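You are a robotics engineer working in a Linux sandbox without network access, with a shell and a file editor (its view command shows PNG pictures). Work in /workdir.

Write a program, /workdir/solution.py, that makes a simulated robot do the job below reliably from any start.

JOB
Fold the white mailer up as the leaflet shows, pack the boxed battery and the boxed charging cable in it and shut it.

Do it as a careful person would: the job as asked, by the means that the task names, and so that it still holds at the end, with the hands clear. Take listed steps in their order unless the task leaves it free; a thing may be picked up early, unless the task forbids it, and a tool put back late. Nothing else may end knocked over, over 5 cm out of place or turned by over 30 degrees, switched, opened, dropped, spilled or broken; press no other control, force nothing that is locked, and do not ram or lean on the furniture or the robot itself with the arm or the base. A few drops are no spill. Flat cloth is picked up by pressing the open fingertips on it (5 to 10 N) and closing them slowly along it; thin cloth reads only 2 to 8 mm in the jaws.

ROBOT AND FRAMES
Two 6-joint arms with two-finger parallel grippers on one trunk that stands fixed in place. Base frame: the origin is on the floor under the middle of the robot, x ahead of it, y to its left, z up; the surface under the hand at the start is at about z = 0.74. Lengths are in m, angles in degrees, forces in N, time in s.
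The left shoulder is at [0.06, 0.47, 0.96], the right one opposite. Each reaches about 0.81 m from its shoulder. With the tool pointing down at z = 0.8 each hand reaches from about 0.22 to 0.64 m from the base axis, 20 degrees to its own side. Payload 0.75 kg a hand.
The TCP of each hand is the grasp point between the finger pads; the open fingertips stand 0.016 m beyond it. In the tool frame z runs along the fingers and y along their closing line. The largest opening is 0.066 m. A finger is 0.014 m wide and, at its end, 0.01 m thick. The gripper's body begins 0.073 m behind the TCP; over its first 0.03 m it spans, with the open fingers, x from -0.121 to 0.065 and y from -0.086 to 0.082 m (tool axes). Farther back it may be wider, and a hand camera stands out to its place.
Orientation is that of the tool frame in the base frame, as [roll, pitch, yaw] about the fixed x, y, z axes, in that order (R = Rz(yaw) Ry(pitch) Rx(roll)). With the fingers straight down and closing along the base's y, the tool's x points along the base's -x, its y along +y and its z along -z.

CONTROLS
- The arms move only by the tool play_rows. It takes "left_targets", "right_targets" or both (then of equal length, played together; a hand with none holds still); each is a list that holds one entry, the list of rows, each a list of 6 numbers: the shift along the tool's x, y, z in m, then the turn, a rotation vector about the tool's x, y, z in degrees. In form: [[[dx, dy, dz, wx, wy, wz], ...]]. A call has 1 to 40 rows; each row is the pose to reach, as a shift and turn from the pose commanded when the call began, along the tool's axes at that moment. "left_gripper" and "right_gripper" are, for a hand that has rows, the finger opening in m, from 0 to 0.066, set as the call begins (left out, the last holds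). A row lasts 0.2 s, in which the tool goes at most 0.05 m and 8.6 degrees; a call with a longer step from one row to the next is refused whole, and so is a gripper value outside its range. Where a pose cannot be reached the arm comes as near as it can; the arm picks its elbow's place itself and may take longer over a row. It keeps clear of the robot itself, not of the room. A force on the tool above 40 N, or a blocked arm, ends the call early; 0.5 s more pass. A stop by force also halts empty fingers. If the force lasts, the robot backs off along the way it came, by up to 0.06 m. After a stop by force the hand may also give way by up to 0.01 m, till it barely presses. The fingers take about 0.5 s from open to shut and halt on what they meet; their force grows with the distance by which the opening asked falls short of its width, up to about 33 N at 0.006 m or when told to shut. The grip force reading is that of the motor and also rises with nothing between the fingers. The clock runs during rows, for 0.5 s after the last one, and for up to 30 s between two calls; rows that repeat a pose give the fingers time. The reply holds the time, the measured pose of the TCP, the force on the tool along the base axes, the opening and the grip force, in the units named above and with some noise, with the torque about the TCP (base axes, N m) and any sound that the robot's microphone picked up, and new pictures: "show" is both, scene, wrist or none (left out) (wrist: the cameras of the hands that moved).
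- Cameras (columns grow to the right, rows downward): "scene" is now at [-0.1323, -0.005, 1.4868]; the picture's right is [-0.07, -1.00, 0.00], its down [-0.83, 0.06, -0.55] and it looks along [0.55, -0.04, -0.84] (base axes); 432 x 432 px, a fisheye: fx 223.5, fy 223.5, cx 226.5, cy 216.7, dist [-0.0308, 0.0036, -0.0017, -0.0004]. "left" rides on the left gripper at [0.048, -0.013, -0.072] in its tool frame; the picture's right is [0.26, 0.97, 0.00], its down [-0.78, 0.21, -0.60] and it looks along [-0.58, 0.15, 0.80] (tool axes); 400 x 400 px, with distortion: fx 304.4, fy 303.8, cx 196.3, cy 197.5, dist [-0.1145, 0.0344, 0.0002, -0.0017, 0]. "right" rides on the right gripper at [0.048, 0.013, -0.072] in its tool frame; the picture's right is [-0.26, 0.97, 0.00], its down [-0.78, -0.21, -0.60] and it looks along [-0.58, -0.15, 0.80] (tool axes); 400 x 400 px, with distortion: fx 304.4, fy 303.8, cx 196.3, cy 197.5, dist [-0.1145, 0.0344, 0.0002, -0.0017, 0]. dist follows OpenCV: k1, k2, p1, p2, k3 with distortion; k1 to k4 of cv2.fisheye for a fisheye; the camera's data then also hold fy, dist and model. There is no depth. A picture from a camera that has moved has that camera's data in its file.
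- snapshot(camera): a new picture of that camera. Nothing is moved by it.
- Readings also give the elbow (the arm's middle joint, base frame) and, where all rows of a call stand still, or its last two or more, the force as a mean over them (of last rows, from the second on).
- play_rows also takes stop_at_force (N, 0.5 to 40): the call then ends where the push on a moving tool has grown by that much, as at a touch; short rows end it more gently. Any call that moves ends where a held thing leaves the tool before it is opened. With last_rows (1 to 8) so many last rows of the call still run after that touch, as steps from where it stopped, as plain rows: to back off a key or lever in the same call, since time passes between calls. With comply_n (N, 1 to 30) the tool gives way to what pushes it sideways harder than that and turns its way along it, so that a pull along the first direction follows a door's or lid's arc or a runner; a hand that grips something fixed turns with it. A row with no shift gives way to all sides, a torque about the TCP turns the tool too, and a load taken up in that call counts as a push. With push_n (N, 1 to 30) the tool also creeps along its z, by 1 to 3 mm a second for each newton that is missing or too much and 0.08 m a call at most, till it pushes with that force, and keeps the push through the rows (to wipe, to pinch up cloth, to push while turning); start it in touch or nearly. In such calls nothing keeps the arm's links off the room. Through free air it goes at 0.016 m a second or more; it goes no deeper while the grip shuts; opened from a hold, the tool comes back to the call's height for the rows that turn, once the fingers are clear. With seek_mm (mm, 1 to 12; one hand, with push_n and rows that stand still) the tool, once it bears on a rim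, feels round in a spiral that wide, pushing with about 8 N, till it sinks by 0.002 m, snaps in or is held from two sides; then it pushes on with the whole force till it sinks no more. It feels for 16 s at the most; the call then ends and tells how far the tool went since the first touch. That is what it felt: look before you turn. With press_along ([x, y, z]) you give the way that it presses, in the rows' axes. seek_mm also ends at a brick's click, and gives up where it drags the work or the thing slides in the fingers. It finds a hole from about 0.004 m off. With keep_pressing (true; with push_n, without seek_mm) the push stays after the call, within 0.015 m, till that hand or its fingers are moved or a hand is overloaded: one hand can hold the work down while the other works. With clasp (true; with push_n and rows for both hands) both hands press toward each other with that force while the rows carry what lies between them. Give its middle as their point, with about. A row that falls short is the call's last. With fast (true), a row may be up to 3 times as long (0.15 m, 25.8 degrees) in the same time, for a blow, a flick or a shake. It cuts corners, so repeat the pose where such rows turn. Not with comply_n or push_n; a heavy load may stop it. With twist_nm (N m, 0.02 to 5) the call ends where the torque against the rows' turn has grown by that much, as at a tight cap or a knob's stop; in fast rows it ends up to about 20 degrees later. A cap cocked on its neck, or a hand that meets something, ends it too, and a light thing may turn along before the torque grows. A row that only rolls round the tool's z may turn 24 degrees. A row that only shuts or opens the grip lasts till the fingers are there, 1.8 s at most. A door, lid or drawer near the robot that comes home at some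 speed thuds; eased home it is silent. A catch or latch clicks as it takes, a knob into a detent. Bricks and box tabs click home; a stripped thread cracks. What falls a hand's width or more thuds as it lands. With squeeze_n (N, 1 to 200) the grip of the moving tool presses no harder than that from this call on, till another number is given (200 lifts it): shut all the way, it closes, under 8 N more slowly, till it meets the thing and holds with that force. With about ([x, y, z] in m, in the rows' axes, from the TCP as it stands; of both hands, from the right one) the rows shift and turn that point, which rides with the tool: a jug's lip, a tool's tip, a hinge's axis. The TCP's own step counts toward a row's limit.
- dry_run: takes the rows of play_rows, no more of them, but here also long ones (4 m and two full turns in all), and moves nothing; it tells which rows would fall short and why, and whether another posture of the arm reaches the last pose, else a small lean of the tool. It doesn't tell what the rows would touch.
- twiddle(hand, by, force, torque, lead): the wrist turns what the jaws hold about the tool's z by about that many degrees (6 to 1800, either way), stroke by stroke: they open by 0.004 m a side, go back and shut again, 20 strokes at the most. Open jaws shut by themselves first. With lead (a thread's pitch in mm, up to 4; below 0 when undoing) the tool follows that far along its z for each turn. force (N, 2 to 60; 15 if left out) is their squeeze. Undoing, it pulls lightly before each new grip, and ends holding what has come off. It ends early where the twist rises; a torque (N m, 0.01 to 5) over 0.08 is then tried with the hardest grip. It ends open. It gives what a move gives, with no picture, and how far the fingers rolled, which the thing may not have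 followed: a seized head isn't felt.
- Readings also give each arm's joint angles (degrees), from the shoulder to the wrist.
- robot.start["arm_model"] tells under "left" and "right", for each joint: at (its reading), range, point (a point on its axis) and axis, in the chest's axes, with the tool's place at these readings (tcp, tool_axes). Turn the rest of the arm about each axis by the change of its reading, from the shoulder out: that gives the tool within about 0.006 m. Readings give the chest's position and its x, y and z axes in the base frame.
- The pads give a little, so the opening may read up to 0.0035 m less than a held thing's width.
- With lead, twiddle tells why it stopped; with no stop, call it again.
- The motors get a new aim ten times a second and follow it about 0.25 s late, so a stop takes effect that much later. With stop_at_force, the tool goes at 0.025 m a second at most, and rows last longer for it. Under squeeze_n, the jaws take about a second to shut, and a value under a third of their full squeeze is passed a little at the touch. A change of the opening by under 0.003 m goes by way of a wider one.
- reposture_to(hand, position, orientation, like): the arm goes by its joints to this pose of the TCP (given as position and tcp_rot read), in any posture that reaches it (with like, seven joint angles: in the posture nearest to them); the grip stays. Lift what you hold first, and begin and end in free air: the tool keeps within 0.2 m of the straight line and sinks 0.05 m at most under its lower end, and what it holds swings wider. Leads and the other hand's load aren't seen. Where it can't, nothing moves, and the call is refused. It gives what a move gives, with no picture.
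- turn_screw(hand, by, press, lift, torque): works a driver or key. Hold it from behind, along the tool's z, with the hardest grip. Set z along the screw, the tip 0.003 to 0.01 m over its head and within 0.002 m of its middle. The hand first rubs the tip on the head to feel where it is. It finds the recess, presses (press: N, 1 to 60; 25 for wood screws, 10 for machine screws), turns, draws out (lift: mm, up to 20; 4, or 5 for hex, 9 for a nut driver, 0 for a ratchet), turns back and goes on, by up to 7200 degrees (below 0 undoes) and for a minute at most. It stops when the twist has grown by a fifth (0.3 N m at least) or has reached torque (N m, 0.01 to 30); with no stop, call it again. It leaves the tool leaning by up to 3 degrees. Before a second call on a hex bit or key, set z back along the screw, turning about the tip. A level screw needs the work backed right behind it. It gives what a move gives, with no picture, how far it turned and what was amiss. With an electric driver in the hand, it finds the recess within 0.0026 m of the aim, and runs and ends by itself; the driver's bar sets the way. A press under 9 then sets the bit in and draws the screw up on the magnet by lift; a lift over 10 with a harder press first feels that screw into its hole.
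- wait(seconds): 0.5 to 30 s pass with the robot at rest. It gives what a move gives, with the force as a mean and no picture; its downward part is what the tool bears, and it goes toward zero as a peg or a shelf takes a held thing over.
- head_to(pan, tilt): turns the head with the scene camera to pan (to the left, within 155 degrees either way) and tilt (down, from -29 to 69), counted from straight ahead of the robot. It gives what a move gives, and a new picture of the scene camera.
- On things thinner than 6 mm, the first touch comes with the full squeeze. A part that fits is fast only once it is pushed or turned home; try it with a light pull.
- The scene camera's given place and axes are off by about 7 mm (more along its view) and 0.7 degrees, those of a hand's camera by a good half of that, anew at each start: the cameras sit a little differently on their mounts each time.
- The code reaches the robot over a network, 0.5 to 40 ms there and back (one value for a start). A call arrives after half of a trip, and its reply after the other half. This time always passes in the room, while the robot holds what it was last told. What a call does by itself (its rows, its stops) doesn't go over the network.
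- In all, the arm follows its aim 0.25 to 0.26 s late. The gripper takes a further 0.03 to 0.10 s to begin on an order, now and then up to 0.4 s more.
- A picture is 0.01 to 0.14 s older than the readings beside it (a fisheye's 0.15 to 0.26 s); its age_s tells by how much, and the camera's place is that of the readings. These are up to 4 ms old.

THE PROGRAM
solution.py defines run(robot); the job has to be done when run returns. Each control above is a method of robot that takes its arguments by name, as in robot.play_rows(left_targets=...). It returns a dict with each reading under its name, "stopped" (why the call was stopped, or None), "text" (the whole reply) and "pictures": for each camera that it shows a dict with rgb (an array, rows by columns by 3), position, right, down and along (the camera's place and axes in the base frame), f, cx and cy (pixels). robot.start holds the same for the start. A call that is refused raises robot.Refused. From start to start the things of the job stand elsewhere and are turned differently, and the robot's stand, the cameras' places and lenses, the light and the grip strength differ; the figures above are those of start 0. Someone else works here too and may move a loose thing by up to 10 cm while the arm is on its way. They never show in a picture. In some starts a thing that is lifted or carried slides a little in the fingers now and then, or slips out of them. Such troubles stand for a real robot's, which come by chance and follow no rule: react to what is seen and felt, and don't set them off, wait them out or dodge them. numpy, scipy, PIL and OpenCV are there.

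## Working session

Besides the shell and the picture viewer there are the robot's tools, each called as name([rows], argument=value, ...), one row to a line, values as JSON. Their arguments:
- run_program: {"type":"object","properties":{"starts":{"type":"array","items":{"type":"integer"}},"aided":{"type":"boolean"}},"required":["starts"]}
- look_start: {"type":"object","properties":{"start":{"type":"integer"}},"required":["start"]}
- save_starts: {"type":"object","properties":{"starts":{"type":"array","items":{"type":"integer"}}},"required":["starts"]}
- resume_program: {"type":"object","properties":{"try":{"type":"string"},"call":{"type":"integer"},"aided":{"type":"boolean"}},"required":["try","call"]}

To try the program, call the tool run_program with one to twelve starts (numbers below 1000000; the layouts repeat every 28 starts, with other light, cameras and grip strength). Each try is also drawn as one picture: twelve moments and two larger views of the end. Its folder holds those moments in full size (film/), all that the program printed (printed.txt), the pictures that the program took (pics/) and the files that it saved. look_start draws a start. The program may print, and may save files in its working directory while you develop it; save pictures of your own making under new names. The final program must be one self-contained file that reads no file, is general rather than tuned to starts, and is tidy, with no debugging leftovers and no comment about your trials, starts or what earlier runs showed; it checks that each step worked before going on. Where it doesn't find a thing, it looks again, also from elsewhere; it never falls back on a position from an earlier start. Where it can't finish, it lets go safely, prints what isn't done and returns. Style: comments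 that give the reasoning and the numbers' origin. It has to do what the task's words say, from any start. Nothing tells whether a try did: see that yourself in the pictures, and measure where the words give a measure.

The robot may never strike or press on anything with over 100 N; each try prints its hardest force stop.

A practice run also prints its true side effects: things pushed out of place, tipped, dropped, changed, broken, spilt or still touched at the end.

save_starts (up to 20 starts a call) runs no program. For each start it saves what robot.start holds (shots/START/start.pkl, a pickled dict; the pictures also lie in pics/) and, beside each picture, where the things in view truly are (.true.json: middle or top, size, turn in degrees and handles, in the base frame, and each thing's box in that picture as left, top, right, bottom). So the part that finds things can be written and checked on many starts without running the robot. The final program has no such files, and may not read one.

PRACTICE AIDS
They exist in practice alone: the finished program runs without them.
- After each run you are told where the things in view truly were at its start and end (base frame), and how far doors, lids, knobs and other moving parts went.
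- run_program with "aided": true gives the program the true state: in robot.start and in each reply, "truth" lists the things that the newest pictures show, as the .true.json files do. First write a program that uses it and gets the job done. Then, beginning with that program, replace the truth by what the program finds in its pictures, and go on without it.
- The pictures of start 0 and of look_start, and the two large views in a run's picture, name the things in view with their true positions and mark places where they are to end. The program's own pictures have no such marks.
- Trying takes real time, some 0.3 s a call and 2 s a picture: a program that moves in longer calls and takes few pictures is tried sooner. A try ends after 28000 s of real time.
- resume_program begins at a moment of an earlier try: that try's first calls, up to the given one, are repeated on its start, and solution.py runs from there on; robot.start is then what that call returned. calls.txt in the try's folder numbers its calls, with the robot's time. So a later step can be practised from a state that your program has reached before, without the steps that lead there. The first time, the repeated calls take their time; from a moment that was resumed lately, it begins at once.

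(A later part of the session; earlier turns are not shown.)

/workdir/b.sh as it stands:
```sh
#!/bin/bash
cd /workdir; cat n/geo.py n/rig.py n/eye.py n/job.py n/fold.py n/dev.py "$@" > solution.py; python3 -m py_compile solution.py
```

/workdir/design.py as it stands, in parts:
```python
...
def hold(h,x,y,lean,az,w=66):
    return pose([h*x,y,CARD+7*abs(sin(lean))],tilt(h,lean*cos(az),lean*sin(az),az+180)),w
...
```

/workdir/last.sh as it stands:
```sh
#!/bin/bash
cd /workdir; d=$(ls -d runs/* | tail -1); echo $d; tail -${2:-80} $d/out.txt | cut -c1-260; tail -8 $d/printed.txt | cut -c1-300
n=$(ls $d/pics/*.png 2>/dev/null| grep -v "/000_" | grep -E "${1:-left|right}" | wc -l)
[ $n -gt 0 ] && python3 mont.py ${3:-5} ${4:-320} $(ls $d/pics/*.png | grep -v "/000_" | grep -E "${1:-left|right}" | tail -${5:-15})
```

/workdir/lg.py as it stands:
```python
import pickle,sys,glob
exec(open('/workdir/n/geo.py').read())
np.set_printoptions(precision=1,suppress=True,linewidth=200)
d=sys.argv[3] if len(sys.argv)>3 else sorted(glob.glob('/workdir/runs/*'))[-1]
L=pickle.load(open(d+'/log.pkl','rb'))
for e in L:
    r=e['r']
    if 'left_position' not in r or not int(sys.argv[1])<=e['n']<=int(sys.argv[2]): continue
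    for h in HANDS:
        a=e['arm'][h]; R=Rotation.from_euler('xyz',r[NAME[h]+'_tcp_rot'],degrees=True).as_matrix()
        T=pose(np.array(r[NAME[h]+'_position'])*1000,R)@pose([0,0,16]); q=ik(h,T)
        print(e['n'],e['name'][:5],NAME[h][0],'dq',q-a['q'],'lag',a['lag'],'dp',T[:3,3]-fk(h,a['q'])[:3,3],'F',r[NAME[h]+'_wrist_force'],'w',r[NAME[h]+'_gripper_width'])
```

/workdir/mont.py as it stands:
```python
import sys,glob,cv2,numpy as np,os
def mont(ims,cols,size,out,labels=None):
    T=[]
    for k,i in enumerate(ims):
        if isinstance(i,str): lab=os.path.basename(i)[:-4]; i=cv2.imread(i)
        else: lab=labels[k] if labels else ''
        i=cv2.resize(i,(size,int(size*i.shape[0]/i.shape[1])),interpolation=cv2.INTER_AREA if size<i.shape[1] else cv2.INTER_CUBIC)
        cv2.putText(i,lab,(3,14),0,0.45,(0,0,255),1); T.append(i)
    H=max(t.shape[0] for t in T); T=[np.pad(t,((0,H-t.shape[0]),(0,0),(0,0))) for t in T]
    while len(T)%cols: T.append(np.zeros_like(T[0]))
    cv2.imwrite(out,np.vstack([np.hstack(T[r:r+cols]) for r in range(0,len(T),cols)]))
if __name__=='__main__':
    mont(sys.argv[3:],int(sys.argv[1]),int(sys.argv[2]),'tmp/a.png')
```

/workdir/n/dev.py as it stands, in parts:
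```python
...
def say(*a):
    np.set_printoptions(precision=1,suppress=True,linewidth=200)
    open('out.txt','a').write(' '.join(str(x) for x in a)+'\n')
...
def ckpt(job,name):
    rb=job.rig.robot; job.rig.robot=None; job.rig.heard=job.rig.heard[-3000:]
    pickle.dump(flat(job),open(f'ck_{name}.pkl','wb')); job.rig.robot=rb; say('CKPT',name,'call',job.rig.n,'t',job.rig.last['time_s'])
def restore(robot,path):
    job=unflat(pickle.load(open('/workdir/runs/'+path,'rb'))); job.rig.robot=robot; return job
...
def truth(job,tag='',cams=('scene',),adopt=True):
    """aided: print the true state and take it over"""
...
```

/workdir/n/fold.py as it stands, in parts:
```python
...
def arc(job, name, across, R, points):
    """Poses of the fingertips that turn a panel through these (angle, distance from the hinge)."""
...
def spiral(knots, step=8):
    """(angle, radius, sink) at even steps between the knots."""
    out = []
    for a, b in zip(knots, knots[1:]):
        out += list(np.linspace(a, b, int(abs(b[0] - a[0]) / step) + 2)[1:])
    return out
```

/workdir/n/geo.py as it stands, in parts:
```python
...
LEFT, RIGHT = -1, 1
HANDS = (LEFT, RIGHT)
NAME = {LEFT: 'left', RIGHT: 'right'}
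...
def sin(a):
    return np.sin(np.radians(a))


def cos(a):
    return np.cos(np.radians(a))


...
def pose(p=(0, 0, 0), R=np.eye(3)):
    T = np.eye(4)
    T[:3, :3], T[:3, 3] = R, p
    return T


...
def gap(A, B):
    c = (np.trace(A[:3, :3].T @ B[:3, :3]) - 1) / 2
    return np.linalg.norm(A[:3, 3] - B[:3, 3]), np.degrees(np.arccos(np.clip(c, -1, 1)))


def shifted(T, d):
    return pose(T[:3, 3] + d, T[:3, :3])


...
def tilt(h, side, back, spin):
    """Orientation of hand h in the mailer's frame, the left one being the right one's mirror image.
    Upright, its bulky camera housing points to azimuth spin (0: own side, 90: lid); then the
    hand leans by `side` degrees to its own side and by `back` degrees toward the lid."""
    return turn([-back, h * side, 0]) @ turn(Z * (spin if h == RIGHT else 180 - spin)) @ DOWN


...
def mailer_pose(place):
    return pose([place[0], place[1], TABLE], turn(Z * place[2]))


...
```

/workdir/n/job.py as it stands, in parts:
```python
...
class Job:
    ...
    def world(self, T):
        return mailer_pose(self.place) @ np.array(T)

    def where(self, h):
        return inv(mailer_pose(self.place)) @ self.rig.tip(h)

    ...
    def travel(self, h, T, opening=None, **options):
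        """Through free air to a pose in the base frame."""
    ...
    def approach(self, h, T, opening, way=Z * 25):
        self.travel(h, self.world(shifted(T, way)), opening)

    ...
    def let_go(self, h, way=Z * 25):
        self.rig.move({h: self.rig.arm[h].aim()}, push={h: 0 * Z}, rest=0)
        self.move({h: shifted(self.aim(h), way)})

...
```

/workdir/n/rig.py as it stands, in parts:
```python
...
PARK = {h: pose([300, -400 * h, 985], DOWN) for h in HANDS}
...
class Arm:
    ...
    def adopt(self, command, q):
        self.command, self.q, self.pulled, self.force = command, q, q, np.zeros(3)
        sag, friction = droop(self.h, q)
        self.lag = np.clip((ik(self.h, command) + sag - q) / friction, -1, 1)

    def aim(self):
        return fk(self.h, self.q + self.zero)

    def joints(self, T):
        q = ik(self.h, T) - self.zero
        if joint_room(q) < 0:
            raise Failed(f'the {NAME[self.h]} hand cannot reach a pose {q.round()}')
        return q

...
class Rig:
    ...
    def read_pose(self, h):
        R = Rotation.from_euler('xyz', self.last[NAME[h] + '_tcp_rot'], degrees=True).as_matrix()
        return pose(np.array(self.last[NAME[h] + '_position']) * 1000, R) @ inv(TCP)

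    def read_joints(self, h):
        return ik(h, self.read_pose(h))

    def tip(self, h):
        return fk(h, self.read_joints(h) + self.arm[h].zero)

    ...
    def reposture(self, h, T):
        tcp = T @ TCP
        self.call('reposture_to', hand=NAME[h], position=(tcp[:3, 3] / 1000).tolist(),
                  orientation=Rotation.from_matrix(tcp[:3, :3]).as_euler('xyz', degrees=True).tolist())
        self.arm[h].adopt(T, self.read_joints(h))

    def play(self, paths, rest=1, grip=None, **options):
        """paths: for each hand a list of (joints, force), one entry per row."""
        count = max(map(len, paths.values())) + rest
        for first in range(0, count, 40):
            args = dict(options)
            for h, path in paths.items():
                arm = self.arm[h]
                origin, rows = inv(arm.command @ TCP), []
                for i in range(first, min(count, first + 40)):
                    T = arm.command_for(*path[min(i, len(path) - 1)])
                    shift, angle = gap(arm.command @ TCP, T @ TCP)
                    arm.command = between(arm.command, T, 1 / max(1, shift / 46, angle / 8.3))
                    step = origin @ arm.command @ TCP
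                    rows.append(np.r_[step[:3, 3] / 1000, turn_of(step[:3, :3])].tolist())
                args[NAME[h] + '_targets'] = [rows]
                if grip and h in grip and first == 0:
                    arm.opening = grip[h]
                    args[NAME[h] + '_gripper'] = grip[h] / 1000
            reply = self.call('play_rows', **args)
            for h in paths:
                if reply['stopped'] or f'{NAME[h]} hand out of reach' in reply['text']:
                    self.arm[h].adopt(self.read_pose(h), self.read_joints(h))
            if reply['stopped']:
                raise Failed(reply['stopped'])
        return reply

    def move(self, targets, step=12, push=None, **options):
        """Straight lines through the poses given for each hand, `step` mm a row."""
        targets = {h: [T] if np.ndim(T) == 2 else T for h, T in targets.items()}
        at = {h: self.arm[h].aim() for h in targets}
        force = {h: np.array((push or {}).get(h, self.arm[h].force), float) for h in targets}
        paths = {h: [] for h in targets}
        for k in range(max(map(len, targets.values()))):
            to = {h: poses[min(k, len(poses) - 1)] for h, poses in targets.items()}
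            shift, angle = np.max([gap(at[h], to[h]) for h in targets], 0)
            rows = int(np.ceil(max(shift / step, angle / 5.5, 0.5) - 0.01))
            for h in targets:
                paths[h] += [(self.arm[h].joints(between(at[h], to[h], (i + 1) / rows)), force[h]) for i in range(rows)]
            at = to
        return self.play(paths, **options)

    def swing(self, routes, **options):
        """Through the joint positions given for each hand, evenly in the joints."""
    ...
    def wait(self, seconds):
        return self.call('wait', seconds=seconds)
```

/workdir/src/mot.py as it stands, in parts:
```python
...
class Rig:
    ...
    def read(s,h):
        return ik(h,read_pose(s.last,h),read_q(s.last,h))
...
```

run_program(starts=[5], aided=true)

```text
start 5: the program ran to its end; ended at 156 s after 64 calls; force stops 0; side effects: spares box is still touched; spares box right side is still touched; picture: runs/024_start5/film.png
truly, at the start (base frame, m): white mailer middle [0.304, -0.008, 0.741], turned -81.0 degrees; boxed battery middle [0.323, -0.343, 0.748], turned 127.0 degrees; white mailer inside top [0.308, -0.008, 0.742], turned -81.0 degrees; boxed charging cable middle [0.296, 0.302, 0.749], turned 161.0 degrees; white mailer right outer wall middle [0.321, -0.127, 0.741], turned to -0.0 degrees (shut 90.0, open 0.0); white mailer right wall top middle [0.326, -0.158, 0.741], turned to 0.0 degrees (shut 90.0, open 0.0); white mailer right inner wall middle [0.331, -0.188, 0.741], turned to 0.0 degrees (shut 90.0, open 0.0); white mailer right back ear middle [0.4, -0.107, 0.741], turned to 0.0 degrees (shut 90.0, open 0.0); white mailer right front ear middle [0.24, -0.131, 0.741], turned to -0.0 degrees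 (shut 90.0, open 0.0); white mailer back wall middle [0.385, 0.004, 0.741], turned to -0.0 degrees (shut 90.0, open 0.0); white mailer front wall middle [0.222, -0.02, 0.741], turned to 0.0 degrees (shut 90.0, open 0.0); white mailer right lid wing middle [0.483, -0.087, 0.741], turned to 0.0 degrees (shut 90.0, open 0.0); white mailer left back ear middle [0.367, 0.114, 0.741], turned to 0.0 degrees (shut 90.0, open 0.0); white mailer left outer wall middle [0.286, 0.111, 0.741], turned to -0.0 degrees (shut 90.0, open 0.0); white mailer left wall top middle [0.281, 0.141, 0.741], turned to 0.0 degrees (shut 90.0, open 0.0); white mailer left inner wall middle [0.277, 0.172, 0.741], turned to 0.0 degrees (shut 90.0, open 0.0)
truly, at the end (base frame, m): white mailer middle [0.351, 0.001, 0.741], turned -91.0 degrees; boxed battery middle [0.323, -0.343, 0.748], turned 127.0 degrees; white mailer inside top [0.355, 0.0, 0.742], turned -91.0 degrees; boxed charging cable middle [0.296, 0.302, 0.749], turned 161.0 degrees; white mailer right outer wall middle [0.349, -0.119, 0.741], turned to 0.0 degrees (shut 90.0, open 0.0); white mailer right back ear middle [0.43, -0.112, 0.741], turned to 0.1 degrees (shut 90.0, open 0.0); white mailer front wall middle [0.269, 0.001, 0.741], turned to 0.5 degrees (shut 90.0, open 0.0); white mailer back wall middle [0.433, 0.0, 0.741], turned to 0.1 degrees (shut 90.0, open 0.0); white mailer left front ear middle [0.271, 0.113, 0.741], turned to 0.0 degrees (shut 90.0, open 0.0); white mailer right inner wall middle [0.349, -0.182, 0.741], turned to 0.1 degrees (shut 90.0, open 0.0); white mailer right front ear middle [0.269, -0.11, 0.741], turned to 0.0 degrees (shut 90.0, open 0.0); white mailer left outer wall middle [0.352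, 0.121, 0.741], turned to 0.0 degrees (shut 90.0, open 0.0); white mailer lid middle [0.515, -0.001, 0.741], turned to -0.0 degrees (shut 90.0, open 0.0); white mailer left inner wall middle [0.353, 0.183, 0.742], turned to -0.0 degrees (shut 90.0, open 0.0); white mailer tuck flap middle [0.593, -0.002, 0.741], turned to 0.0 degrees (shut 90.0, open 0.0); mailer leaflet middle [0.766, 0.013, 0.873], turned -90.0 degrees
truly, parts that move: white mailer right outer wall turns from 90 (shut) to 0 (open) degrees: -0 at the start, -0 to -0 on the way, 0 at the end; white mailer right wall top turns from 90 (shut) to 0 (open) degrees: 0 at the start, 0 to 0.7 on the way, 0.7 at the end; white mailer right inner wall turns from 90 (shut) to 0 (open) degrees: 0 at the start, 0 to 0.1 on the way, 0.1 at the end; white mailer right back ear turns from 90 (shut) to 0 (open) degrees: 0 at the start, 0 to 0.1 on the way, 0.1 at the end; white mailer right front ear turns from 90 (shut) to 0 (open) degrees: -0 at the start, -0 to -0 on the way, 0 at the end; white mailer back wall turns from 90 (shut) to 0 (open) degrees: -0 at the start, -0 to 0.1 on the way, 0.1 at the end; white mailer front wall turns from 90 (shut) to 0 (open) degrees: 0 at the start, 0 to 1 on the way, 0.5 at the end; white mailer right lid wing turns from 90 (shut) to 0 (open) degrees: 0 at the start, 0 to 0 on the way, 0 at the end
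```

```bash
cd /workdir; ./last.sh
```

```text
runs/024_start5
calibrated 12 0.29 [301.9 -10.8 -82.1]
  T 18  place [301.9 -10.8 -81.2] err [ 0.   0.  -0.9] tilt 0 
bias [-1.6 -2.6  0. ]
  T 30  place [353.    2.  -90.9] err [ 0.6  0.1 -0.9] tilt 0 
  T 42  place [345.6  -0.2 -90.8] err [-2.2 -0.2  0.9] tilt 0 
CKPT canon call 43 t 114.9
[ -39.7 -127.5    0.1]
[ -37.7 -122.3   -0.1]
[ -39.3 -104.8   28.1]
  T 51 p1 place [345.8  -0.2 -90.2] err [-0.2 -0.  -0.5] tilt 0 front=1
  T 53 rest place [345.9  -0.2 -90.2] err [-0.2 -0.   0. ] tilt 0 front=1
[-39.5 -98.1  37. ]
  T 55 p2 place [345.9  -0.2 -90.2] err [ 0. -0.  0.] tilt 0 
[-40.6 -69.1  43.8]
  T 57 p2b place [345.9  -0.2 -90.2] err [-0.  0. -0.] tilt 0 
[-35.5 -27.7  32.1]
  T 60 p2c place [347.   -0.8 -90.2] err [-1.   0.6  0. ] tilt 0 
  T 64 rest place [349.1  -2.  -90.8] err [-2.1  1.2  0.5] tilt 0 
CKPT front call 64 t 156.4
```

```bash
cd /workdir; awk '/^def main/,0' runs/013_start2/solution.py | head -50; cat runs/013_start2/out.txt | cut -c1-150; python3 lg.py 47 56 | grep ' l '; grep -n "def lift\|def fl\|def upright" -A14 runs/013_start2/solution.py | head -50
```

```text
restored /workdir/runs/006_start2/ck_cal.pkl t 69.9 71.0
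[  45.1   66.3   39.    17.3   86.9 -127.3] [[  0. 100.   0.]
 [ 94.   0. -33.]
 [-33.   0. -94.]]
hold [80.6 41.2  2.5] [ 4.6 39.3  1.9]
touch [ -44.6 -122.7   -2.2]
[-105   -1] [ -44.3 -109.6    0.1]
  T 26 [0.366, 0.01, 0.741] -99.0 0 
[-99.5  24.4] [ -44.3 -105.1   23.2]
  T 30 [0.366, 0.01, 0.742] -100.0 1 bw=1 fw=20
[-122    1] [ -45.4 -123.6    1.6]
  T 33 [0.366, 0.011, 0.741] -100.0 0 fw=3
[-108    1] [ -44.5 -109.     2.2]
  T 35 [0.366, 0.011, 0.741] -100.0 0 fw=3
[-89.   37.1] [-44.3 -94.1  36.9]
  T 39 [0.367, 0.011, 0.741] -100.0 0 fw=41
[-122    8] [ -45.8 -124.     7.5]
  T 42 [0.367, 0.011, 0.741] -100.0 0 fw=16
CKPT lift call 42
47 play_ l dq [ 0.  -0.1  0.2  0.2 -0.4  0.2] lag [ 1.  1. -1.  1. -1. -1.] dp [-0.4 -0.7 -0.2] F [-5.7, 14.5, 5.6] w 0.0
48 play_ l dq [ 0.1 -0.4 -0.2  0.1  0.8 -0.1] lag [ 1.   1.  -0.9  1.  -1.  -1. ] dp [-0.9 -0.2  4.1] F [-6.7, 15.8, 12.7] w 0.0
49 play_ l dq [ 0.9 -0.5  0.3  0.7  0.4 -0.3] lag [-1.   1.  -1.  -0.3  1.  -1. ] dp [-9.7 -2.2  2.9] F [-14.9, 17.5, 12.6] w 0.0
50 play_ l dq [ 0.1  0.1 -0.3 -0.2  0.3 -0.1] lag [-1. -1. -1. -1.  1. -1.] dp [ 0.3 -0.7  0.4] F [0.1, -1.0, -7.2] w 0.0
52 play_ l dq [-0.1 -0.  -0.2 -0.1  0.3  0.1] lag [ 1.  1.  1.  1. -1.  1.] dp [0.7 0.1 0.9] F [1.7, 1.3, 8.0] w 0.0
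54 play_ l dq [-0.   0.  -0.1  0.1 -0.   0.1] lag [-1. -1. -1. -1.  1. -1.] dp [-0.1 -0.5 -0. ] F [-1.7, 0.8, -8.4] w 0.0
56 play_ l dq [-0.   0.1 -0.1 -0.   0.3 -0.3] lag [-1.  1. -1. -1.  1. -1.] dp [-0.   0.6 -0.3] F [-9.5, 15.7, 2.9] w 0.0
66:def flat(o):
67-    if type(o).__name__ in CLS: return ('@obj',type(o).__name__,flat(o.__dict__))
68-    if isinstance(o,dict): return {k:flat(v) for k,v in o.items()}
69-    if isinstance(o,list): return [flat(v) for v in o]
70-    return o
71-CLS=('Job','Rig','Arm','Mailer','Eyes','View')
72-def unflat(o):
73-    if isinstance(o,tuple) and len(o)==3 and isinstance(o[0],str) and o[0]=='@obj':
74-        x=object.__new__(globals()[o[1]]); x.__dict__.update(unflat(o[2])); return x
75-    if isinstance(o,dict): return {k:unflat(v) for k,v in o.items()}
76-    if isinstance(o,list): return [unflat(v) for v in o]
77-    return o
78-def restore(robot,path):
79-    job=unflat(pickle.load(open(path,'rb'))); job.rig.robot=robot
80-    say('restored',path,'t',job.rig.last['time_s'],robot.start.get('time_s'))
```

```bash
cd /workdir; tail -42 runs/013_start2/solution.py | cut -c1-220
```

```text
    z=wherep(J,h,pt)[2]; say('touch',wherep(J,h,pt)); return z
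def axes(z,y):
    z=unit(z); y=unit(np.array(y,float)-z*(z@y)); return np.c_[np.cross(y,z),y,z]
def low_corner(R,lead,w=0):
    c=np.array([(a*7,b*(10+w/2),0) for a in (-1,1) for b in (-1,1)],float); W=c@R.T
    return c[np.argmax(W@np.array(lead)*0.5-W[:,2])]
def run(robot):
    try:
        J=restore(robot,'/workdir/runs/006_start2/ck_cal.pkl'); g=J.rig
        RH=axes([0,-0.35,-1],[1,0,0])
        if not okq(g.arm['right'].joints(at(J,[40,40,0],RH))): RH=RH@Rz(180)
        say(g.arm['right'].joints(at(J,[40,40,0],RH)),(RH*100).round())
        RL=Rx(-4)@axes([0.3,0,-1],[0,1,0]); pt=low_corner(RL,[0,1,0]); X=-45
        g.swing({'right':at(J,[40,40,60],RH),'left':atp(J,[X,-122,60],RL,pt)},grip={'right':0.066,'left':0})
        g.move({'right':at(J,[40,40,10],RH)})
        g.move({'right':at(J,[40,40,2],RH)},v=0.003,push={'right':[0,0,-14]})
        say('hold',wherep(J,'right',(0,38,0)),wherep(J,'right',(0,-38,0)))
        z=touch(J,'left',[X,-122,0],RL,pt)
        def mv(y,zz,v=0.006,t=True,R=RL,**k):
            g.move({'left':atp(J,[X,y,zz+z],R,pt)},v=v,**k)
            if t: say(np.array([y,zz]),wherep(J,'left',pt)-[0,0,z]); truth(J)
        def pol(a,r,dz=0,**k): mv(-53.6-r*np.cos(np.radians(a)),r*np.sin(np.radians(a))-dz,**k)
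        mv(-122,-1,t=0); mv(-105,-1,v=0.003)
        for a in (10,20,28): pol(a,52,t=a>20)
        mv(-122,25,t=0); mv(-122,1,t=1)
        mv(-108,1,v=0.003)
        for a in (20,35,50): pol(a,55,5,t=a>40)
        mv(-122,30,t=0); mv(-122,8,t=1)
        ckpt(J,'lift')
        R2=Rx(25)@RL
        mv(-120,8,R=R2,t=0); mv(-103,10,R=R2)
        for a in (25,40,55,70,90): pol(a,48,R=R2,t=a>60)
        pol(50,48,R=R2,t=0);pol(30,48,R=R2)
        pol(50,48,R=R2,t=0);pol(70,48,R=R2,t=0);pol(90,48,R=R2)
        g.call('wait',seconds=30)
        pol(50,48,R=R2,t=0);pol(30,48,R=R2)
        for top in (120,150,175):
            for a in range(45,top+1,15): pol(a,46,R=R2,t=a+15>top)
            for a in range(top-15,40,-20): pol(a,46,R=R2,t=0)
            pol(35,48,R=R2)
        ckpt(J,'over')
    finally: dump()
```

```bash
cd /workdir; cat > n/e2.py <<'E'
def lift_front(J):
    g=J.rig
    J.hold(RIGHT,55,25,34,57)
    R=tilt(LEFT,0,4,-90); h=LEFT
    A=lambda *k: arc(J,'front',-40,R,k)
    J.approach(h,A((0,66,0))[0],0,Z*15)
    J.move({h:A((0,66,3))},step=5); say(J.where(h)[:3,3]); s=1-J.where(h)[2,3]
    J.move({h:A((0,66,s),(0,50,s))},step=3); say(J.where(h)[:3,3])
    J.move({h:A((0,50,s),(3,50,s),(7,50,s),(12,50,s))},step=3); say(J.where(h)[:3,3]); truth(J,'p0',('left',))
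    J.move({h:A(*spiral([(12,50,s),(30,51,s)]))},step=6); say(J.where(h)[:3,3]); truth(J,'p1',('left',))
    J.move({h:A(*spiral([(30,51,s),(45,51,s)]))},step=5); say(J.where(h)[:3,3]); truth(J,'p2',('left',))
    J.move({h:A(*spiral([(45,51,s),(80,44,0)]))},step=5); say(J.where(h)[:3,3]); truth(J,'p2b',('left',))
    J.move({h:A(*spiral([(80,44,0),(120,46,0),(148,46,0)]))},step=6); say(J.where(h)[:3,3]); truth(J,'p2c',('left','scene'))
    g.wait(6)
    J.move({h:A(*spiral([(148,46,0),(70,48,0)]))},step=8); truth(J,'rest',('left','scene'))
def main(robot):
    J=restore(robot,'024_start5/ck_canon.pkl')
    lift_front(J)
    ckpt(J,'front')
E
./b.sh n/e2.py
```

```text
(no output)
```

resume_program(try="runs/024_start5", call=43, aided=true)

```text
start 5: the program ran to its end; ended at 154 s after 21 calls; force stops 0; side effects: spares box is still touched; spares box right side is still touched; picture: runs/025_start5/film.png
truly, at the start (base frame, m): white mailer middle [0.304, -0.008, 0.741], turned -81.0 degrees; boxed battery middle [0.323, -0.343, 0.748], turned 127.0 degrees; white mailer inside top [0.308, -0.008, 0.742], turned -81.0 degrees; boxed charging cable middle [0.296, 0.302, 0.749], turned 161.0 degrees; white mailer right outer wall middle [0.321, -0.127, 0.741], turned to -0.0 degrees (shut 90.0, open 0.0); white mailer right wall top middle [0.326, -0.158, 0.741], turned to 0.0 degrees (shut 90.0, open 0.0); white mailer right inner wall middle [0.331, -0.188, 0.741], turned to 0.0 degrees (shut 90.0, open 0.0); white mailer right back ear middle [0.4, -0.107, 0.741], turned to 0.0 degrees (shut 90.0, open 0.0); white mailer right front ear middle [0.24, -0.131, 0.741], turned to -0.0 degrees (shut 90.0, open 0.0);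 white mailer back wall middle [0.385, 0.004, 0.741], turned to -0.0 degrees (shut 90.0, open 0.0); white mailer front wall middle [0.222, -0.02, 0.741], turned to 0.0 degrees (shut 90.0, open 0.0); white mailer right lid wing middle [0.483, -0.087, 0.741], turned to 0.0 degrees (shut 90.0, open 0.0); white mailer left back ear middle [0.367, 0.114, 0.741], turned to 0.0 degrees (shut 90.0, open 0.0); white mailer left outer wall middle [0.286, 0.111, 0.741], turned to -0.0 degrees (shut 90.0, open 0.0); white mailer left wall top middle [0.281, 0.141, 0.741], turned to 0.0 degrees (shut 90.0, open 0.0); white mailer left inner wall middle [0.277, 0.172, 0.741], turned to 0.0 degrees (shut 90.0, open 0.0)
truly, at the end (base frame, m): white mailer middle [0.351, 0.0, 0.741], turned -91.0 degrees; boxed battery middle [0.323, -0.343, 0.748], turned 127.0 degrees; white mailer inside top [0.355, 0.0, 0.742], turned -91.0 degrees; boxed charging cable middle [0.296, 0.302, 0.749], turned 161.0 degrees; white mailer right outer wall middle [0.35, -0.12, 0.741], turned to 0.0 degrees (shut 90.0, open 0.0); white mailer right back ear middle [0.431, -0.113, 0.741], turned to 0.1 degrees (shut 90.0, open 0.0); white mailer front wall middle [0.269, 0.001, 0.742], turned to 1.0 degrees (shut 90.0, open 0.0); white mailer back wall middle [0.434, -0.001, 0.741], turned to 0.1 degrees (shut 90.0, open 0.0); white mailer left front ear middle [0.272, 0.113, 0.742], turned to 0.0 degrees (shut 90.0, open 0.0); white mailer right inner wall middle [0.349, -0.182, 0.742], turned to -0.0 degrees (shut 90.0, open 0.0); white mailer right front ear middle [0.269, -0.111, 0.741], turned to 0.0 degrees (shut 90.0, open 0.0); white mailer left outer wall middle [0.353, 0.12, 0.741], turned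 to 0.0 degrees (shut 90.0, open 0.0); white mailer lid middle [0.515, -0.002, 0.741], turned to -0.1 degrees (shut 90.0, open 0.0); white mailer left inner wall middle [0.354, 0.182, 0.741], turned to -0.0 degrees (shut 90.0, open 0.0); white mailer tuck flap middle [0.594, -0.003, 0.741], turned to 0.0 degrees (shut 90.0, open 0.0); mailer leaflet middle [0.766, 0.013, 0.873], turned -90.0 degrees
truly, parts that move: white mailer right outer wall turns from 90 (shut) to 0 (open) degrees: -0 at the start, -0.1 to -0 on the way, 0 at the end; white mailer right wall top turns from 90 (shut) to 0 (open) degrees: 0 at the start, 0 to 0.9 on the way, 0.8 at the end; white mailer right inner wall turns from 90 (shut) to 0 (open) degrees: 0 at the start, 0 to 0 on the way, -0 at the end; white mailer right back ear turns from 90 (shut) to 0 (open) degrees: 0 at the start, 0 to 0.1 on the way, 0.1 at the end; white mailer right front ear turns from 90 (shut) to 0 (open) degrees: -0 at the start, -0 to -0 on the way, 0 at the end; white mailer back wall turns from 90 (shut) to 0 (open) degrees: -0 at the start, -0 to 0.1 on the way, 0.1 at the end; white mailer front wall turns from 90 (shut) to 0 (open) degrees: 0 at the start, 0 to 1 on the way, 1 at the end; white mailer right lid wing turns from 90 (shut) to 0 (open) degrees: 0 at the start, 0 to 0 on the way, 0 at the end
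```

```bash
cd /workdir; ./last.sh left 80 4 400
```

```text
runs/025_start5
[ -37.3 -126.2    0.1]
[ -38.9 -116.4   -0. ]
[ -39.6 -109.5    9.7]
  T 51 p0 place [346.9  -0.8 -90.3] err [-1.4  0.6 -0.5] tilt 0 front=1
[ -40.  -104.2   25.3]
  T 53 p1 place [346.9  -0.8 -90.3] err [-0. -0.  0.] tilt 0 front=1
[-39.8 -97.7  35.6]
  T 55 p2 place [346.9  -0.8 -90.3] err [-0. -0.  0.] tilt 0 front=1
[-40.2 -69.1  43.8]
  T 57 p2b place [346.9  -0.7 -90.2] err [ 0.  -0.2 -0. ] tilt 0 front=1
[-35.5 -29.3  32.1]
  T 60 p2c place [347.9  -1.5 -90.3] err [-1.   0.8  0.1] tilt 0 front=1
  T 64 rest place [349.8  -2.5 -90.9] err [-1.8  1.   0.6] tilt 0 front=1
CKPT front call 64 t 153.7
```

```bash
cd /workdir; cat > n/e4.py <<'E'
def corner_pose(R,p,lead):
    c=np.array([(a*7,b*10,0) for a in (-1,1) for b in (-1,1)],float)@R.T
    k=np.argmax(c@lead*0.3-c[:,2]); o=c[k].copy(); 
    if np.sort(c[:,2])[1]-c[:,2].min()<.3 and np.sort(c@lead)[-1]-np.sort(c@lead)[-2]<1: o[0]=0
    return pose(np.array(p)-o,R),o
def main(robot):
    J=restore(robot,'024_start5/ck_canon.pkl'); g=J.rig; h=LEFT
    J.hold(RIGHT,55,25,34,57)
    for name,(side,back,spin),r,step in (('side17',(17,4,-90),52,6),('side17 lowF',(17,4,-90),55,6),('side0 lowF',(0,4,-90),55,6),('side0 b0',(0,-2,-90),53,6),('side0 b12',(0,12,-90),53,6),('edge',(4,4,-45),53,6),('outer17',(17,9,0),52,6),('outer0',(0,9,0),52,6)):
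      try:
        R=tilt(LEFT,side,back,spin); truth(J,'',('left',))
        P=lambda a,r,s:corner_pose(R,[-40,-53.6-r*cos(a),r*sin(a)-s],Y)[0]; o=corner_pose(R,[0,0,0],Y)[1]
        J.approach(h,P(0,66,0),0,Z*15)
        J.move({h:P(0,66,3)},step=5); s=1-(J.where(h)[2,3]+o[2])
        J.move({h:[P(0,66,s),P(0,r,s)]},step=3); a=J.where(h)[:3,3]+o
        J.move({h:[P(10,r,s)]},step=step); t=truth(J,name,('left',)); say(name,s,a,J.where(h)[:3,3]+o,t['front']['now'])
        J.move({h:[P(10,68,s),P(20,68,0),P(25,55,0),P(0,48,2),P(25,55,0)]},step=10)
      except Failed as e: say(name,e)
E
./b.sh n/e4.py
```

```text
(no output)
```

resume_program(try="runs/024_start5", call=43, aided=true)

```text
start 5: the program ran to its end; ended at 214 s after 60 calls; force stops 0; side effects: spares box is still touched; spares box right side is still touched; picture: runs/026_start5/film.png
truly, at the start (base frame, m): white mailer middle [0.304, -0.008, 0.741], turned -81.0 degrees; boxed battery middle [0.323, -0.343, 0.748], turned 127.0 degrees; white mailer inside top [0.308, -0.008, 0.742], turned -81.0 degrees; boxed charging cable middle [0.296, 0.302, 0.749], turned 161.0 degrees; white mailer right outer wall middle [0.321, -0.127, 0.741], turned to -0.0 degrees (shut 90.0, open 0.0); white mailer right wall top middle [0.326, -0.158, 0.741], turned to 0.0 degrees (shut 90.0, open 0.0); white mailer right inner wall middle [0.331, -0.188, 0.741], turned to 0.0 degrees (shut 90.0, open 0.0); white mailer right back ear middle [0.4, -0.107, 0.741], turned to 0.0 degrees (shut 90.0, open 0.0); white mailer right front ear middle [0.24, -0.131, 0.741], turned to -0.0 degrees (shut 90.0, open 0.0); white mailer back wall middle [0.385, 0.004, 0.741], turned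 to -0.0 degrees (shut 90.0, open 0.0); white mailer front wall middle [0.222, -0.02, 0.741], turned to 0.0 degrees (shut 90.0, open 0.0); white mailer right lid wing middle [0.483, -0.087, 0.741], turned to 0.0 degrees (shut 90.0, open 0.0); white mailer left back ear middle [0.367, 0.114, 0.741], turned to 0.0 degrees (shut 90.0, open 0.0); white mailer left outer wall middle [0.286, 0.111, 0.741], turned to -0.0 degrees (shut 90.0, open 0.0); white mailer left wall top middle [0.281, 0.141, 0.741], turned to 0.0 degrees (shut 90.0, open 0.0); white mailer left inner wall middle [0.277, 0.172, 0.741], turned to 0.0 degrees (shut 90.0, open 0.0)
truly, at the end (base frame, m): white mailer middle [0.349, 0.002, 0.741], turned -91.0 degrees; boxed battery middle [0.323, -0.343, 0.748], turned 127.0 degrees; white mailer inside top [0.353, 0.002, 0.742], turned -91.0 degrees; boxed charging cable middle [0.296, 0.302, 0.749], turned 161.0 degrees; white mailer front wall middle [0.267, 0.003, 0.741], turned to 0.0 degrees (shut 90.0, open 0.0); white mailer right outer wall middle [0.348, -0.118, 0.741], turned to 0.0 degrees (shut 90.0, open 0.0); white mailer right back ear middle [0.429, -0.111, 0.741], turned to 0.1 degrees (shut 90.0, open 0.0); white mailer back wall middle [0.432, 0.001, 0.741], turned to 0.1 degrees (shut 90.0, open 0.0); white mailer left front ear middle [0.269, 0.115, 0.741], turned to 0.0 degrees (shut 90.0, open 0.0); white mailer right inner wall middle [0.347, -0.18, 0.741], turned to -0.0 degrees (shut 90.0, open 0.0); white mailer right front ear middle [0.267, -0.109, 0.741], turned to 0.0 degrees (shut 90.0, open 0.0); white mailer left outer wall middle [0.35, 0.122, 0.741], turned to -0.0 degrees (shut 90.0, open 0.0); white mailer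 lid middle [0.513, 0.001, 0.741], turned to -0.0 degrees (shut 90.0, open 0.0); white mailer left inner wall middle [0.351, 0.184, 0.741], turned to -0.0 degrees (shut 90.0, open 0.0); white mailer left lid wing middle [0.515, 0.105, 0.741], turned to 0.0 degrees (shut 90.0, open 0.0); white mailer tuck flap middle [0.591, 0.0, 0.741], turned to 0.0 degrees (shut 90.0, open 0.0)
truly, parts that move: white mailer right outer wall turns from 90 (shut) to 0 (open) degrees: -0 at the start, -0 to -0 on the way, 0 at the end; white mailer right wall top turns from 90 (shut) to 0 (open) degrees: 0 at the start, 0 to 0.9 on the way, 0.8 at the end; white mailer right inner wall turns from 90 (shut) to 0 (open) degrees: 0 at the start, 0 to 0 on the way, -0 at the end; white mailer right back ear turns from 90 (shut) to 0 (open) degrees: 0 at the start, 0 to 0.1 on the way, 0.1 at the end; white mailer right front ear turns from 90 (shut) to 0 (open) degrees: -0 at the start, -0 to -0 on the way, 0 at the end; white mailer back wall turns from 90 (shut) to 0 (open) degrees: -0 at the start, -0 to 0.1 on the way, 0.1 at the end; white mailer front wall turns from 90 (shut) to 0 (open) degrees: 0 at the start, 0 to 5.4 on the way, 0 at the end; white mailer right lid wing turns from 90 (shut) to 0 (open) degrees: 0 at the start, 0 to 0 on the way, 0 at the end
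```

```bash
cd /workdir; ./last.sh left 80 4 400
```

```text
runs/026_start5
  T 47  place [346.8  -0.7 -90.6] err [-1.2  0.6 -0.2] tilt 0 
  T 52 side17 place [346.9  -0.7 -90.6] err [-0.2 -0.   0. ] tilt 0 front=5
side17 1.721050220109368 [ -39.1 -112.5   -1.1] [ -40.6 -109.1    6. ] 5.4
  T 54  place [346.9  -0.7 -90.6] err [ 0.  0. -0.] tilt 0 
  T 59 side17 lowF place [346.9  -0.7 -90.6] err [ 0.  0. -0.] tilt 0 
side17 lowF 2.147087908274961 [ -38.1 -114.1   -1.1] [ -39.8 -107.9    7.2] 0.4
  T 61  place [346.9  -0.7 -90.6] err [-0. -0.  0.] tilt 0 
  T 66 side0 lowF place [347.1  -0.7 -90.7] err [-0.2 -0.   0.1] tilt 0 front=1
side0 lowF 1.3589009563815755 [ -39.3 -112.    -0.7] [ -38.6 -107.9    8.6] 1.0
  T 68  place [347.1  -0.7 -90.7] err [-0. -0.  0.] tilt 0 front=1
  T 73 side0 b0 place [347.1  -0.7 -90.7] err [-0.  0.  0.] tilt 0 front=1
side0 b0 0.935164957487691 [ -38.6 -110.4   -0. ] [ -39.7 -105.8    7.8] 1.1
  T 75  place [347.1  -0.5 -90.8] err [-0.  -0.2  0.1] tilt 0 
  T 80 side0 b12 place [347.1  -0.4 -90.7] err [ 0.  -0.2 -0. ] tilt 0 
side0 b12 1.3817944048913573 [ -38.7 -110.9   -0.4] [ -39.4 -104.7    8.4] -0.0
  T 82  place [347.1  -0.4 -90.7] err [ 0.  0. -0.] tilt 0 
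call 84 ["left hand out of reach, approached as far as the arm can: row 3 (row 3: the arm would meet the robot's body; short by 0.005 m and 0.0 degrees)"]
  T 87 edge place [347.1  -0.4 -90.7] err [ 0.  0. -0.] tilt 0 
edge -4.280525395267993 [ -38.4 -106.5    6.9] [ -36.6 -105.1   15.8] 0.0
  T 89  place [347.1  -0.4 -90.7] err [-0. -0.  0.] tilt 0 
call 92 ["left hand out of reach, approached as far as the arm can: row 4 (row 4: the arm would meet the robot's body; short by 0.004 m and 0.0 degrees)"]
  T 95 outer17 place [347.1  -0.4 -90.7] err [ 0.  0. -0.] tilt 0 
outer17 -3.1948900909029527 [ -35.  -104.     6.1] [ -34.6 -103.6   15.2] 0.0
  T 97  place [347.1  -0.4 -90.7] err [-0. -0.  0.] tilt 0 
  T 102 outer0 place [347.6  -0.4 -90.7] err [-0.5  0.  -0. ] tilt 0 
outer0 -2.56187045776242 [ -34.3 -103.8    6.2] [ -35.2 -103.5   14.5] 0.0
```

```bash
cd /workdir; cat > n/e4.py <<'E'
def corner_pose(R,p,lead):
    c=np.array([(a*7,b*10,0) for a in (-1,1) for b in (-1,1)],float)@R.T
    k=np.argmax(c@lead*0.3-c[:,2]); o=c[k].copy()
    return pose(np.array(p)-o,R),o
def main(robot):
    J=restore(robot,'024_start5/ck_canon.pkl'); g=J.rig; h=LEFT
    for hh in HANDS: J.hold(hh,120,0,15,-30,opening=0,force=4)
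    G={hh:J.aim(hh) for hh in HANDS}; goal=np.array([378,0,-90.])
    g.move({hh:[mailer_pose(p)@G[hh] for p in np.linspace(J.place,goal,6)[1:]] for hh in HANDS},step=5); J.place=goal
    for hh in HANDS: J.let_go(hh)
    J.travel(LEFT,PARK[LEFT]); truth(J)
    J.hold(RIGHT,35,15,30,30); ckpt(J,'far')
    V=[(17,4,-90,50,6),(17,4,-90,46,6),(30,4,-90,50,6),(8,4,-90,50,6),(17,0,-90,50,6),(17,10,-90,50,6),(17,-5,-90,50,6),(0,4,-90,46,6),(0,4,-90,50,20),
       (17,4,0,50,6),(0,4,0,50,6),(30,4,0,50,6),(4,4,-55,50,6),(-17,4,-90,50,6),(17,4,-90,50,2),(17,4,-90,50,20)]
    for side,back,spin,r,step in V:
      try:
        R=tilt(LEFT,side,back,spin)
        P=lambda a,r,s:corner_pose(R,[-35,-53.6-r*cos(a),r*sin(a)-s],Y)[0]; o=corner_pose(R,[0,0,0],Y)[1]
        J.approach(h,P(0,66,0),0,Z*15)
        J.move({h:P(0,66,3)},step=5); s=1-(J.where(h)[2,3]+o[2])
        J.move({h:[P(0,66,s),P(0,r,s)]},step=3); a=J.where(h)[:3,3]+o
        J.move({h:[P(14,r,s)]},step=step); t=truth(J,'',('left',)); say('V',(side,back,spin,r,step),round(s,1),a,J.where(h)[:3,3]+o,t['front']['now'])
        J.move({h:[P(14,68,s),P(20,68,0),P(25,55,0),P(0,48,2),P(25,55,0)]},step=10)
      except Failed as e: say('V',e)
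E
./b.sh n/e4.py
```

```text
(no output)
```

resume_program(try="runs/024_start5", call=43, aided=true)

```text
start 5: the program ran to its end; ended at 303 s after 97 calls; force stops 0; side effects: spares box is still touched; picture: runs/027_start5/film.png
truly, at the start (base frame, m): white mailer middle [0.304, -0.008, 0.741], turned -81.0 degrees; boxed battery middle [0.323, -0.343, 0.748], turned 127.0 degrees; white mailer inside top [0.308, -0.008, 0.742], turned -81.0 degrees; boxed charging cable middle [0.296, 0.302, 0.749], turned 161.0 degrees; white mailer right outer wall middle [0.321, -0.127, 0.741], turned to -0.0 degrees (shut 90.0, open 0.0); white mailer right wall top middle [0.326, -0.158, 0.741], turned to 0.0 degrees (shut 90.0, open 0.0); white mailer right inner wall middle [0.331, -0.188, 0.741], turned to 0.0 degrees (shut 90.0, open 0.0); white mailer right back ear middle [0.4, -0.107, 0.741], turned to 0.0 degrees (shut 90.0, open 0.0); white mailer right front ear middle [0.24, -0.131, 0.741], turned to -0.0 degrees (shut 90.0, open 0.0); white mailer back wall middle [0.385, 0.004, 0.741], turned to -0.0 degrees (shut 90.0, open 0.0); white mailer front wall middle [0.222, -0.02, 0.741], turned to 0.0 degrees (shut 90.0, open 0.0); white mailer right lid wing middle [0.483, -0.087, 0.741], turned to 0.0 degrees (shut 90.0, open 0.0); white mailer left back ear middle [0.367, 0.114, 0.741], turned to 0.0 degrees (shut 90.0, open 0.0); white mailer left outer wall middle [0.286, 0.111, 0.741], turned to -0.0 degrees (shut 90.0, open 0.0); white mailer left wall top middle [0.281, 0.141, 0.741], turned to 0.0 degrees (shut 90.0, open 0.0); white mailer left inner wall middle [0.277, 0.172, 0.741], turned to 0.0 degrees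 (shut 90.0, open 0.0)
truly, at the end (base frame, m): white mailer middle [0.382, 0.003, 0.741], turned -90.0 degrees; boxed battery middle [0.323, -0.343, 0.748], turned 127.0 degrees; white mailer inside top [0.386, 0.003, 0.742], turned -90.0 degrees; boxed charging cable middle [0.296, 0.302, 0.749], turned 161.0 degrees; white mailer front wall middle [0.3, 0.003, 0.741], turned to 0.0 degrees (shut 90.0, open 0.0); white mailer right outer wall middle [0.382, -0.117, 0.741], turned to 0.1 degrees (shut 90.0, open 0.0); white mailer back wall middle [0.464, 0.003, 0.741], turned to 0.0 degrees (shut 90.0, open 0.0); white mailer left front ear middle [0.301, 0.115, 0.741], turned to 0.0 degrees (shut 90.0, open 0.0); white mailer right front ear middle [0.301, -0.109, 0.741], turned to 0.0 degrees (shut 90.0, open 0.0); white mailer right inner wall middle [0.382, -0.179, 0.742], turned to -0.0 degrees (shut 90.0, open 0.0); white mailer left outer wall middle [0.382, 0.123, 0.741], turned to 0.1 degrees (shut 90.0, open 0.0); white mailer lid middle [0.546, 0.003, 0.741], turned to -0.0 degrees (shut 90.0, open 0.0); white mailer left back ear middle [0.463, 0.114, 0.741], turned to 0.0 degrees (shut 90.0, open 0.0); white mailer left wall top middle [0.382, 0.154, 0.741], turned to 0.6 degrees (shut 90.0, open 0.0); white mailer left inner wall middle [0.382, 0.185, 0.742], turned to -0.0 degrees (shut 90.0, open 0.0); white mailer left lid wing middle [0.547, 0.107, 0.741], turned to 0.0 degrees (shut 90.0, open 0.0)
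truly, parts that move: white mailer right outer wall turns from 90 (shut) to 0 (open) degrees: -0 at the start, -0.1 to 0.2 on the way, 0.1 at the end; white mailer right wall top turns from 90 (shut) to 0 (open) degrees: 0 at the start, 0 to 1 on the way, 0.8 at the end; white mailer right inner wall turns from 90 (shut) to 0 (open) degrees: 0 at the start, 0 to 0 on the way, -0 at the end; white mailer right back ear turns from 90 (shut) to 0 (open) degrees: 0 at the start, 0 to 0.1 on the way, 0.1 at the end; white mailer right front ear turns from 90 (shut) to 0 (open) degrees: -0 at the start, -0 to -0 on the way, 0 at the end; white mailer back wall turns from 90 (shut) to 0 (open) degrees: -0 at the start, -0 to 0.1 on the way, 0 at the end; white mailer front wall turns from 90 (shut) to 0 (open) degrees: 0 at the start, 0 to 8 on the way, 0 at the end; white mailer right lid wing turns from 90 (shut) to 0 (open) degrees: 0 at the start, 0 to 0 on the way, 0 at the end
```

```bash
cd /workdir; d=$(ls -d runs/* | tail -1); grep -v "^  T" $d/out.txt | cut -c1-200; grep "^  T" $d/out.txt | sed -n '1p;$p'
```

```text
CKPT far call 59 t 140.3
V (17, 4, -90, 50, 6) 2.2 [ -33.7 -110.3   -1.4] [ -33.9 -108.6    7.5] 7.6
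V (17, 4, -90, 46, 6) 2.3 [ -32.2 -110.4   -1.5] [ -33.5 -108.3    4. ] 5.0
V the left hand cannot reach a pose [  58.   33.  110.   56.   24. -173.]
V (8, 4, -90, 50, 6) 2.1 [ -33.  -110.5   -1.2] [ -33.8 -102.1   10.4] 0.0
V (17, 0, -90, 50, 6) 2.2 [ -32.9 -110.6   -1.2] [ -33.  -108.1    6.5] 7.6
V (17, 10, -90, 50, 6) 2.2 [ -33.4 -110.6   -1.5] [ -34.2 -108.4    7.3] 8.0
call 92 ["left hand out of reach, approached as far as the arm can: row 4 (row 4: the arm would meet the robot's body; short by 0.005 m and 0.0 degrees)"]
V (17, -5, -90, 50, 6) -1.2 [ -29.2 -101.8    5.8] [ -29.7 -100.4   16.9] 0.0
V (0, 4, -90, 46, 6) 0.3 [-28.8 -97.5   4.8] [-28.  -95.5  16. ] 0.0
V (0, 4, -90, 50, 20) -0.6 [ -28.9 -101.9    5.9] [-29.4 -99.7  16.8] 0.0
V no free way for the left hand [np.float64(15.985531245396821), np.float64(11.689131346086242)]
V no free way for the left hand [np.float64(15.985531245396821), np.float64(13.507601318710613)]
V (30, 4, 0, 50, 6) 0.0 [ -29.6 -102.5    4.2] [-28.3 -99.8  17.5] 0.0
V (4, 4, -55, 50, 6) -0.2 [ -29.6 -101.6    4. ] [ -30.2 -100.2   16.1] 0.0
V (-17, 4, -90, 50, 6) -0.4 [ -28.7 -101.5    4.5] [-28.7 -98.9  17.2] 0.0
V (17, 4, -90, 50, 2) 1.5 [ -29.9 -101.9    2.9] [ -29.9 -100.1   14.6] 0.0
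V (17, 4, -90, 50, 20) 1.4 [ -29.6 -102.2    3.4] [ -30.6 -100.5   13.9] 0.0
  T 56  place [378.8  -0.5 -90.1] err [-0.8  0.5  0.1] tilt 0 Rt=1
  T 139  place [380.1   0.2 -90. ] err [-0.  0. -0.] tilt 0 
```

```bash
cd /workdir; python3 - <<'E'
s=open('n/rig.py').read()
s=s.replace("""                if reply['stopped'] or f'{NAME[h]} hand out of reach' in reply['text']:
                    self.arm[h].adopt(self.read_pose(h), self.read_joints(h))
""","""                if reply['stopped']:
                    self.arm[h].adopt(self.read_pose(h), self.read_joints(h))
""")
s=s.replace("""        return self.play(paths, **options)

    def grip(""","""        reply = self.play(paths, **options)
        for h in routes:
            arm = self.arm[h]
            shift, angle = gap(self.tip(h), arm.aim())
            if shift > 4 or angle > 2:
                say('RESYNC', h, shift, angle)
                q = arm.q
                self.reposture(h, arm.command)
                reply = self.play({h: [(q, np.zeros(3))]}, **options)
        return reply

    def grip(""")
open('n/rig.py','w').write(s)
E
cat > n/e4.py <<'E'
def corner_pose(R,p,lead):
    c=np.array([(a*7,b*10,0) for a in (-1,1) for b in (-1,1)],float)@R.T
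    k=np.argmax(c@lead*0.3-c[:,2]); o=c[k].copy()
    return pose(np.array(p)-o,R),o
def main(robot):
    J=restore(robot,'027_start5/ck_far.pkl'); g=J.rig; h=LEFT
    V=[(8,4,-90,50,6,0),(12,4,-90,50,6,0),(22,4,-90,50,6,0),(17,4,-90,50,2,0),(17,4,-90,50,20,0),(17,4,-90,42,6,0),(17,4,-90,53,6,0),(17,16,-90,50,6,0),(0,12,-90,50,6,0),(8,4,-90,50,6,5),(17,4,-90,50,6,5),
       (17,4,0,50,6,0),(8,4,0,50,6,0),(30,4,0,50,6,0),(45,4,0,50,6,0),(17,12,0,50,6,0),(0,8,0,50,6,0),(17,4,0,44,6,0)]
    for side,back,spin,r,step,extra in V:
      try:
        R=tilt(LEFT,side,back,spin)
        P=lambda a,r,s:corner_pose(R,[-45,-53.6-r*cos(a),r*sin(a)-s],Y)[0]; o=corner_pose(R,[0,0,0],Y)[1]
        J.rig.swing({h:[g.arm[h].joints(J.world(shifted(P(0,66,0),Z*k))) for k in ((60,15) if gap(J.aim(h),P(0,66,0))[1]>30 else (15,))]},grip={h:0})
        J.move({h:P(0,66,3)},step=5); s=1-(J.where(h)[2,3]+o[2])
        J.move({h:[P(0,66,s),P(0,r,s)]+[P(0,r,s+extra)]*(extra>0)},step=3); a=J.where(h)[:3,3]+o
        J.move({h:[P(14,r,s)]},step=step); t=truth(J,'',('left',)); say('V',(side,back,spin,r,step,extra),round(s,1),a,J.where(h)[:3,3]+o,t['front']['now'])
        J.move({h:[P(14,68,s),P(20,68,0),P(25,55,0),P(0,48,2),P(25,55,0)]},step=10)
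      except Failed as e: say('V',e)
E
./b.sh n/e4.py
```

```text
(no output)
```

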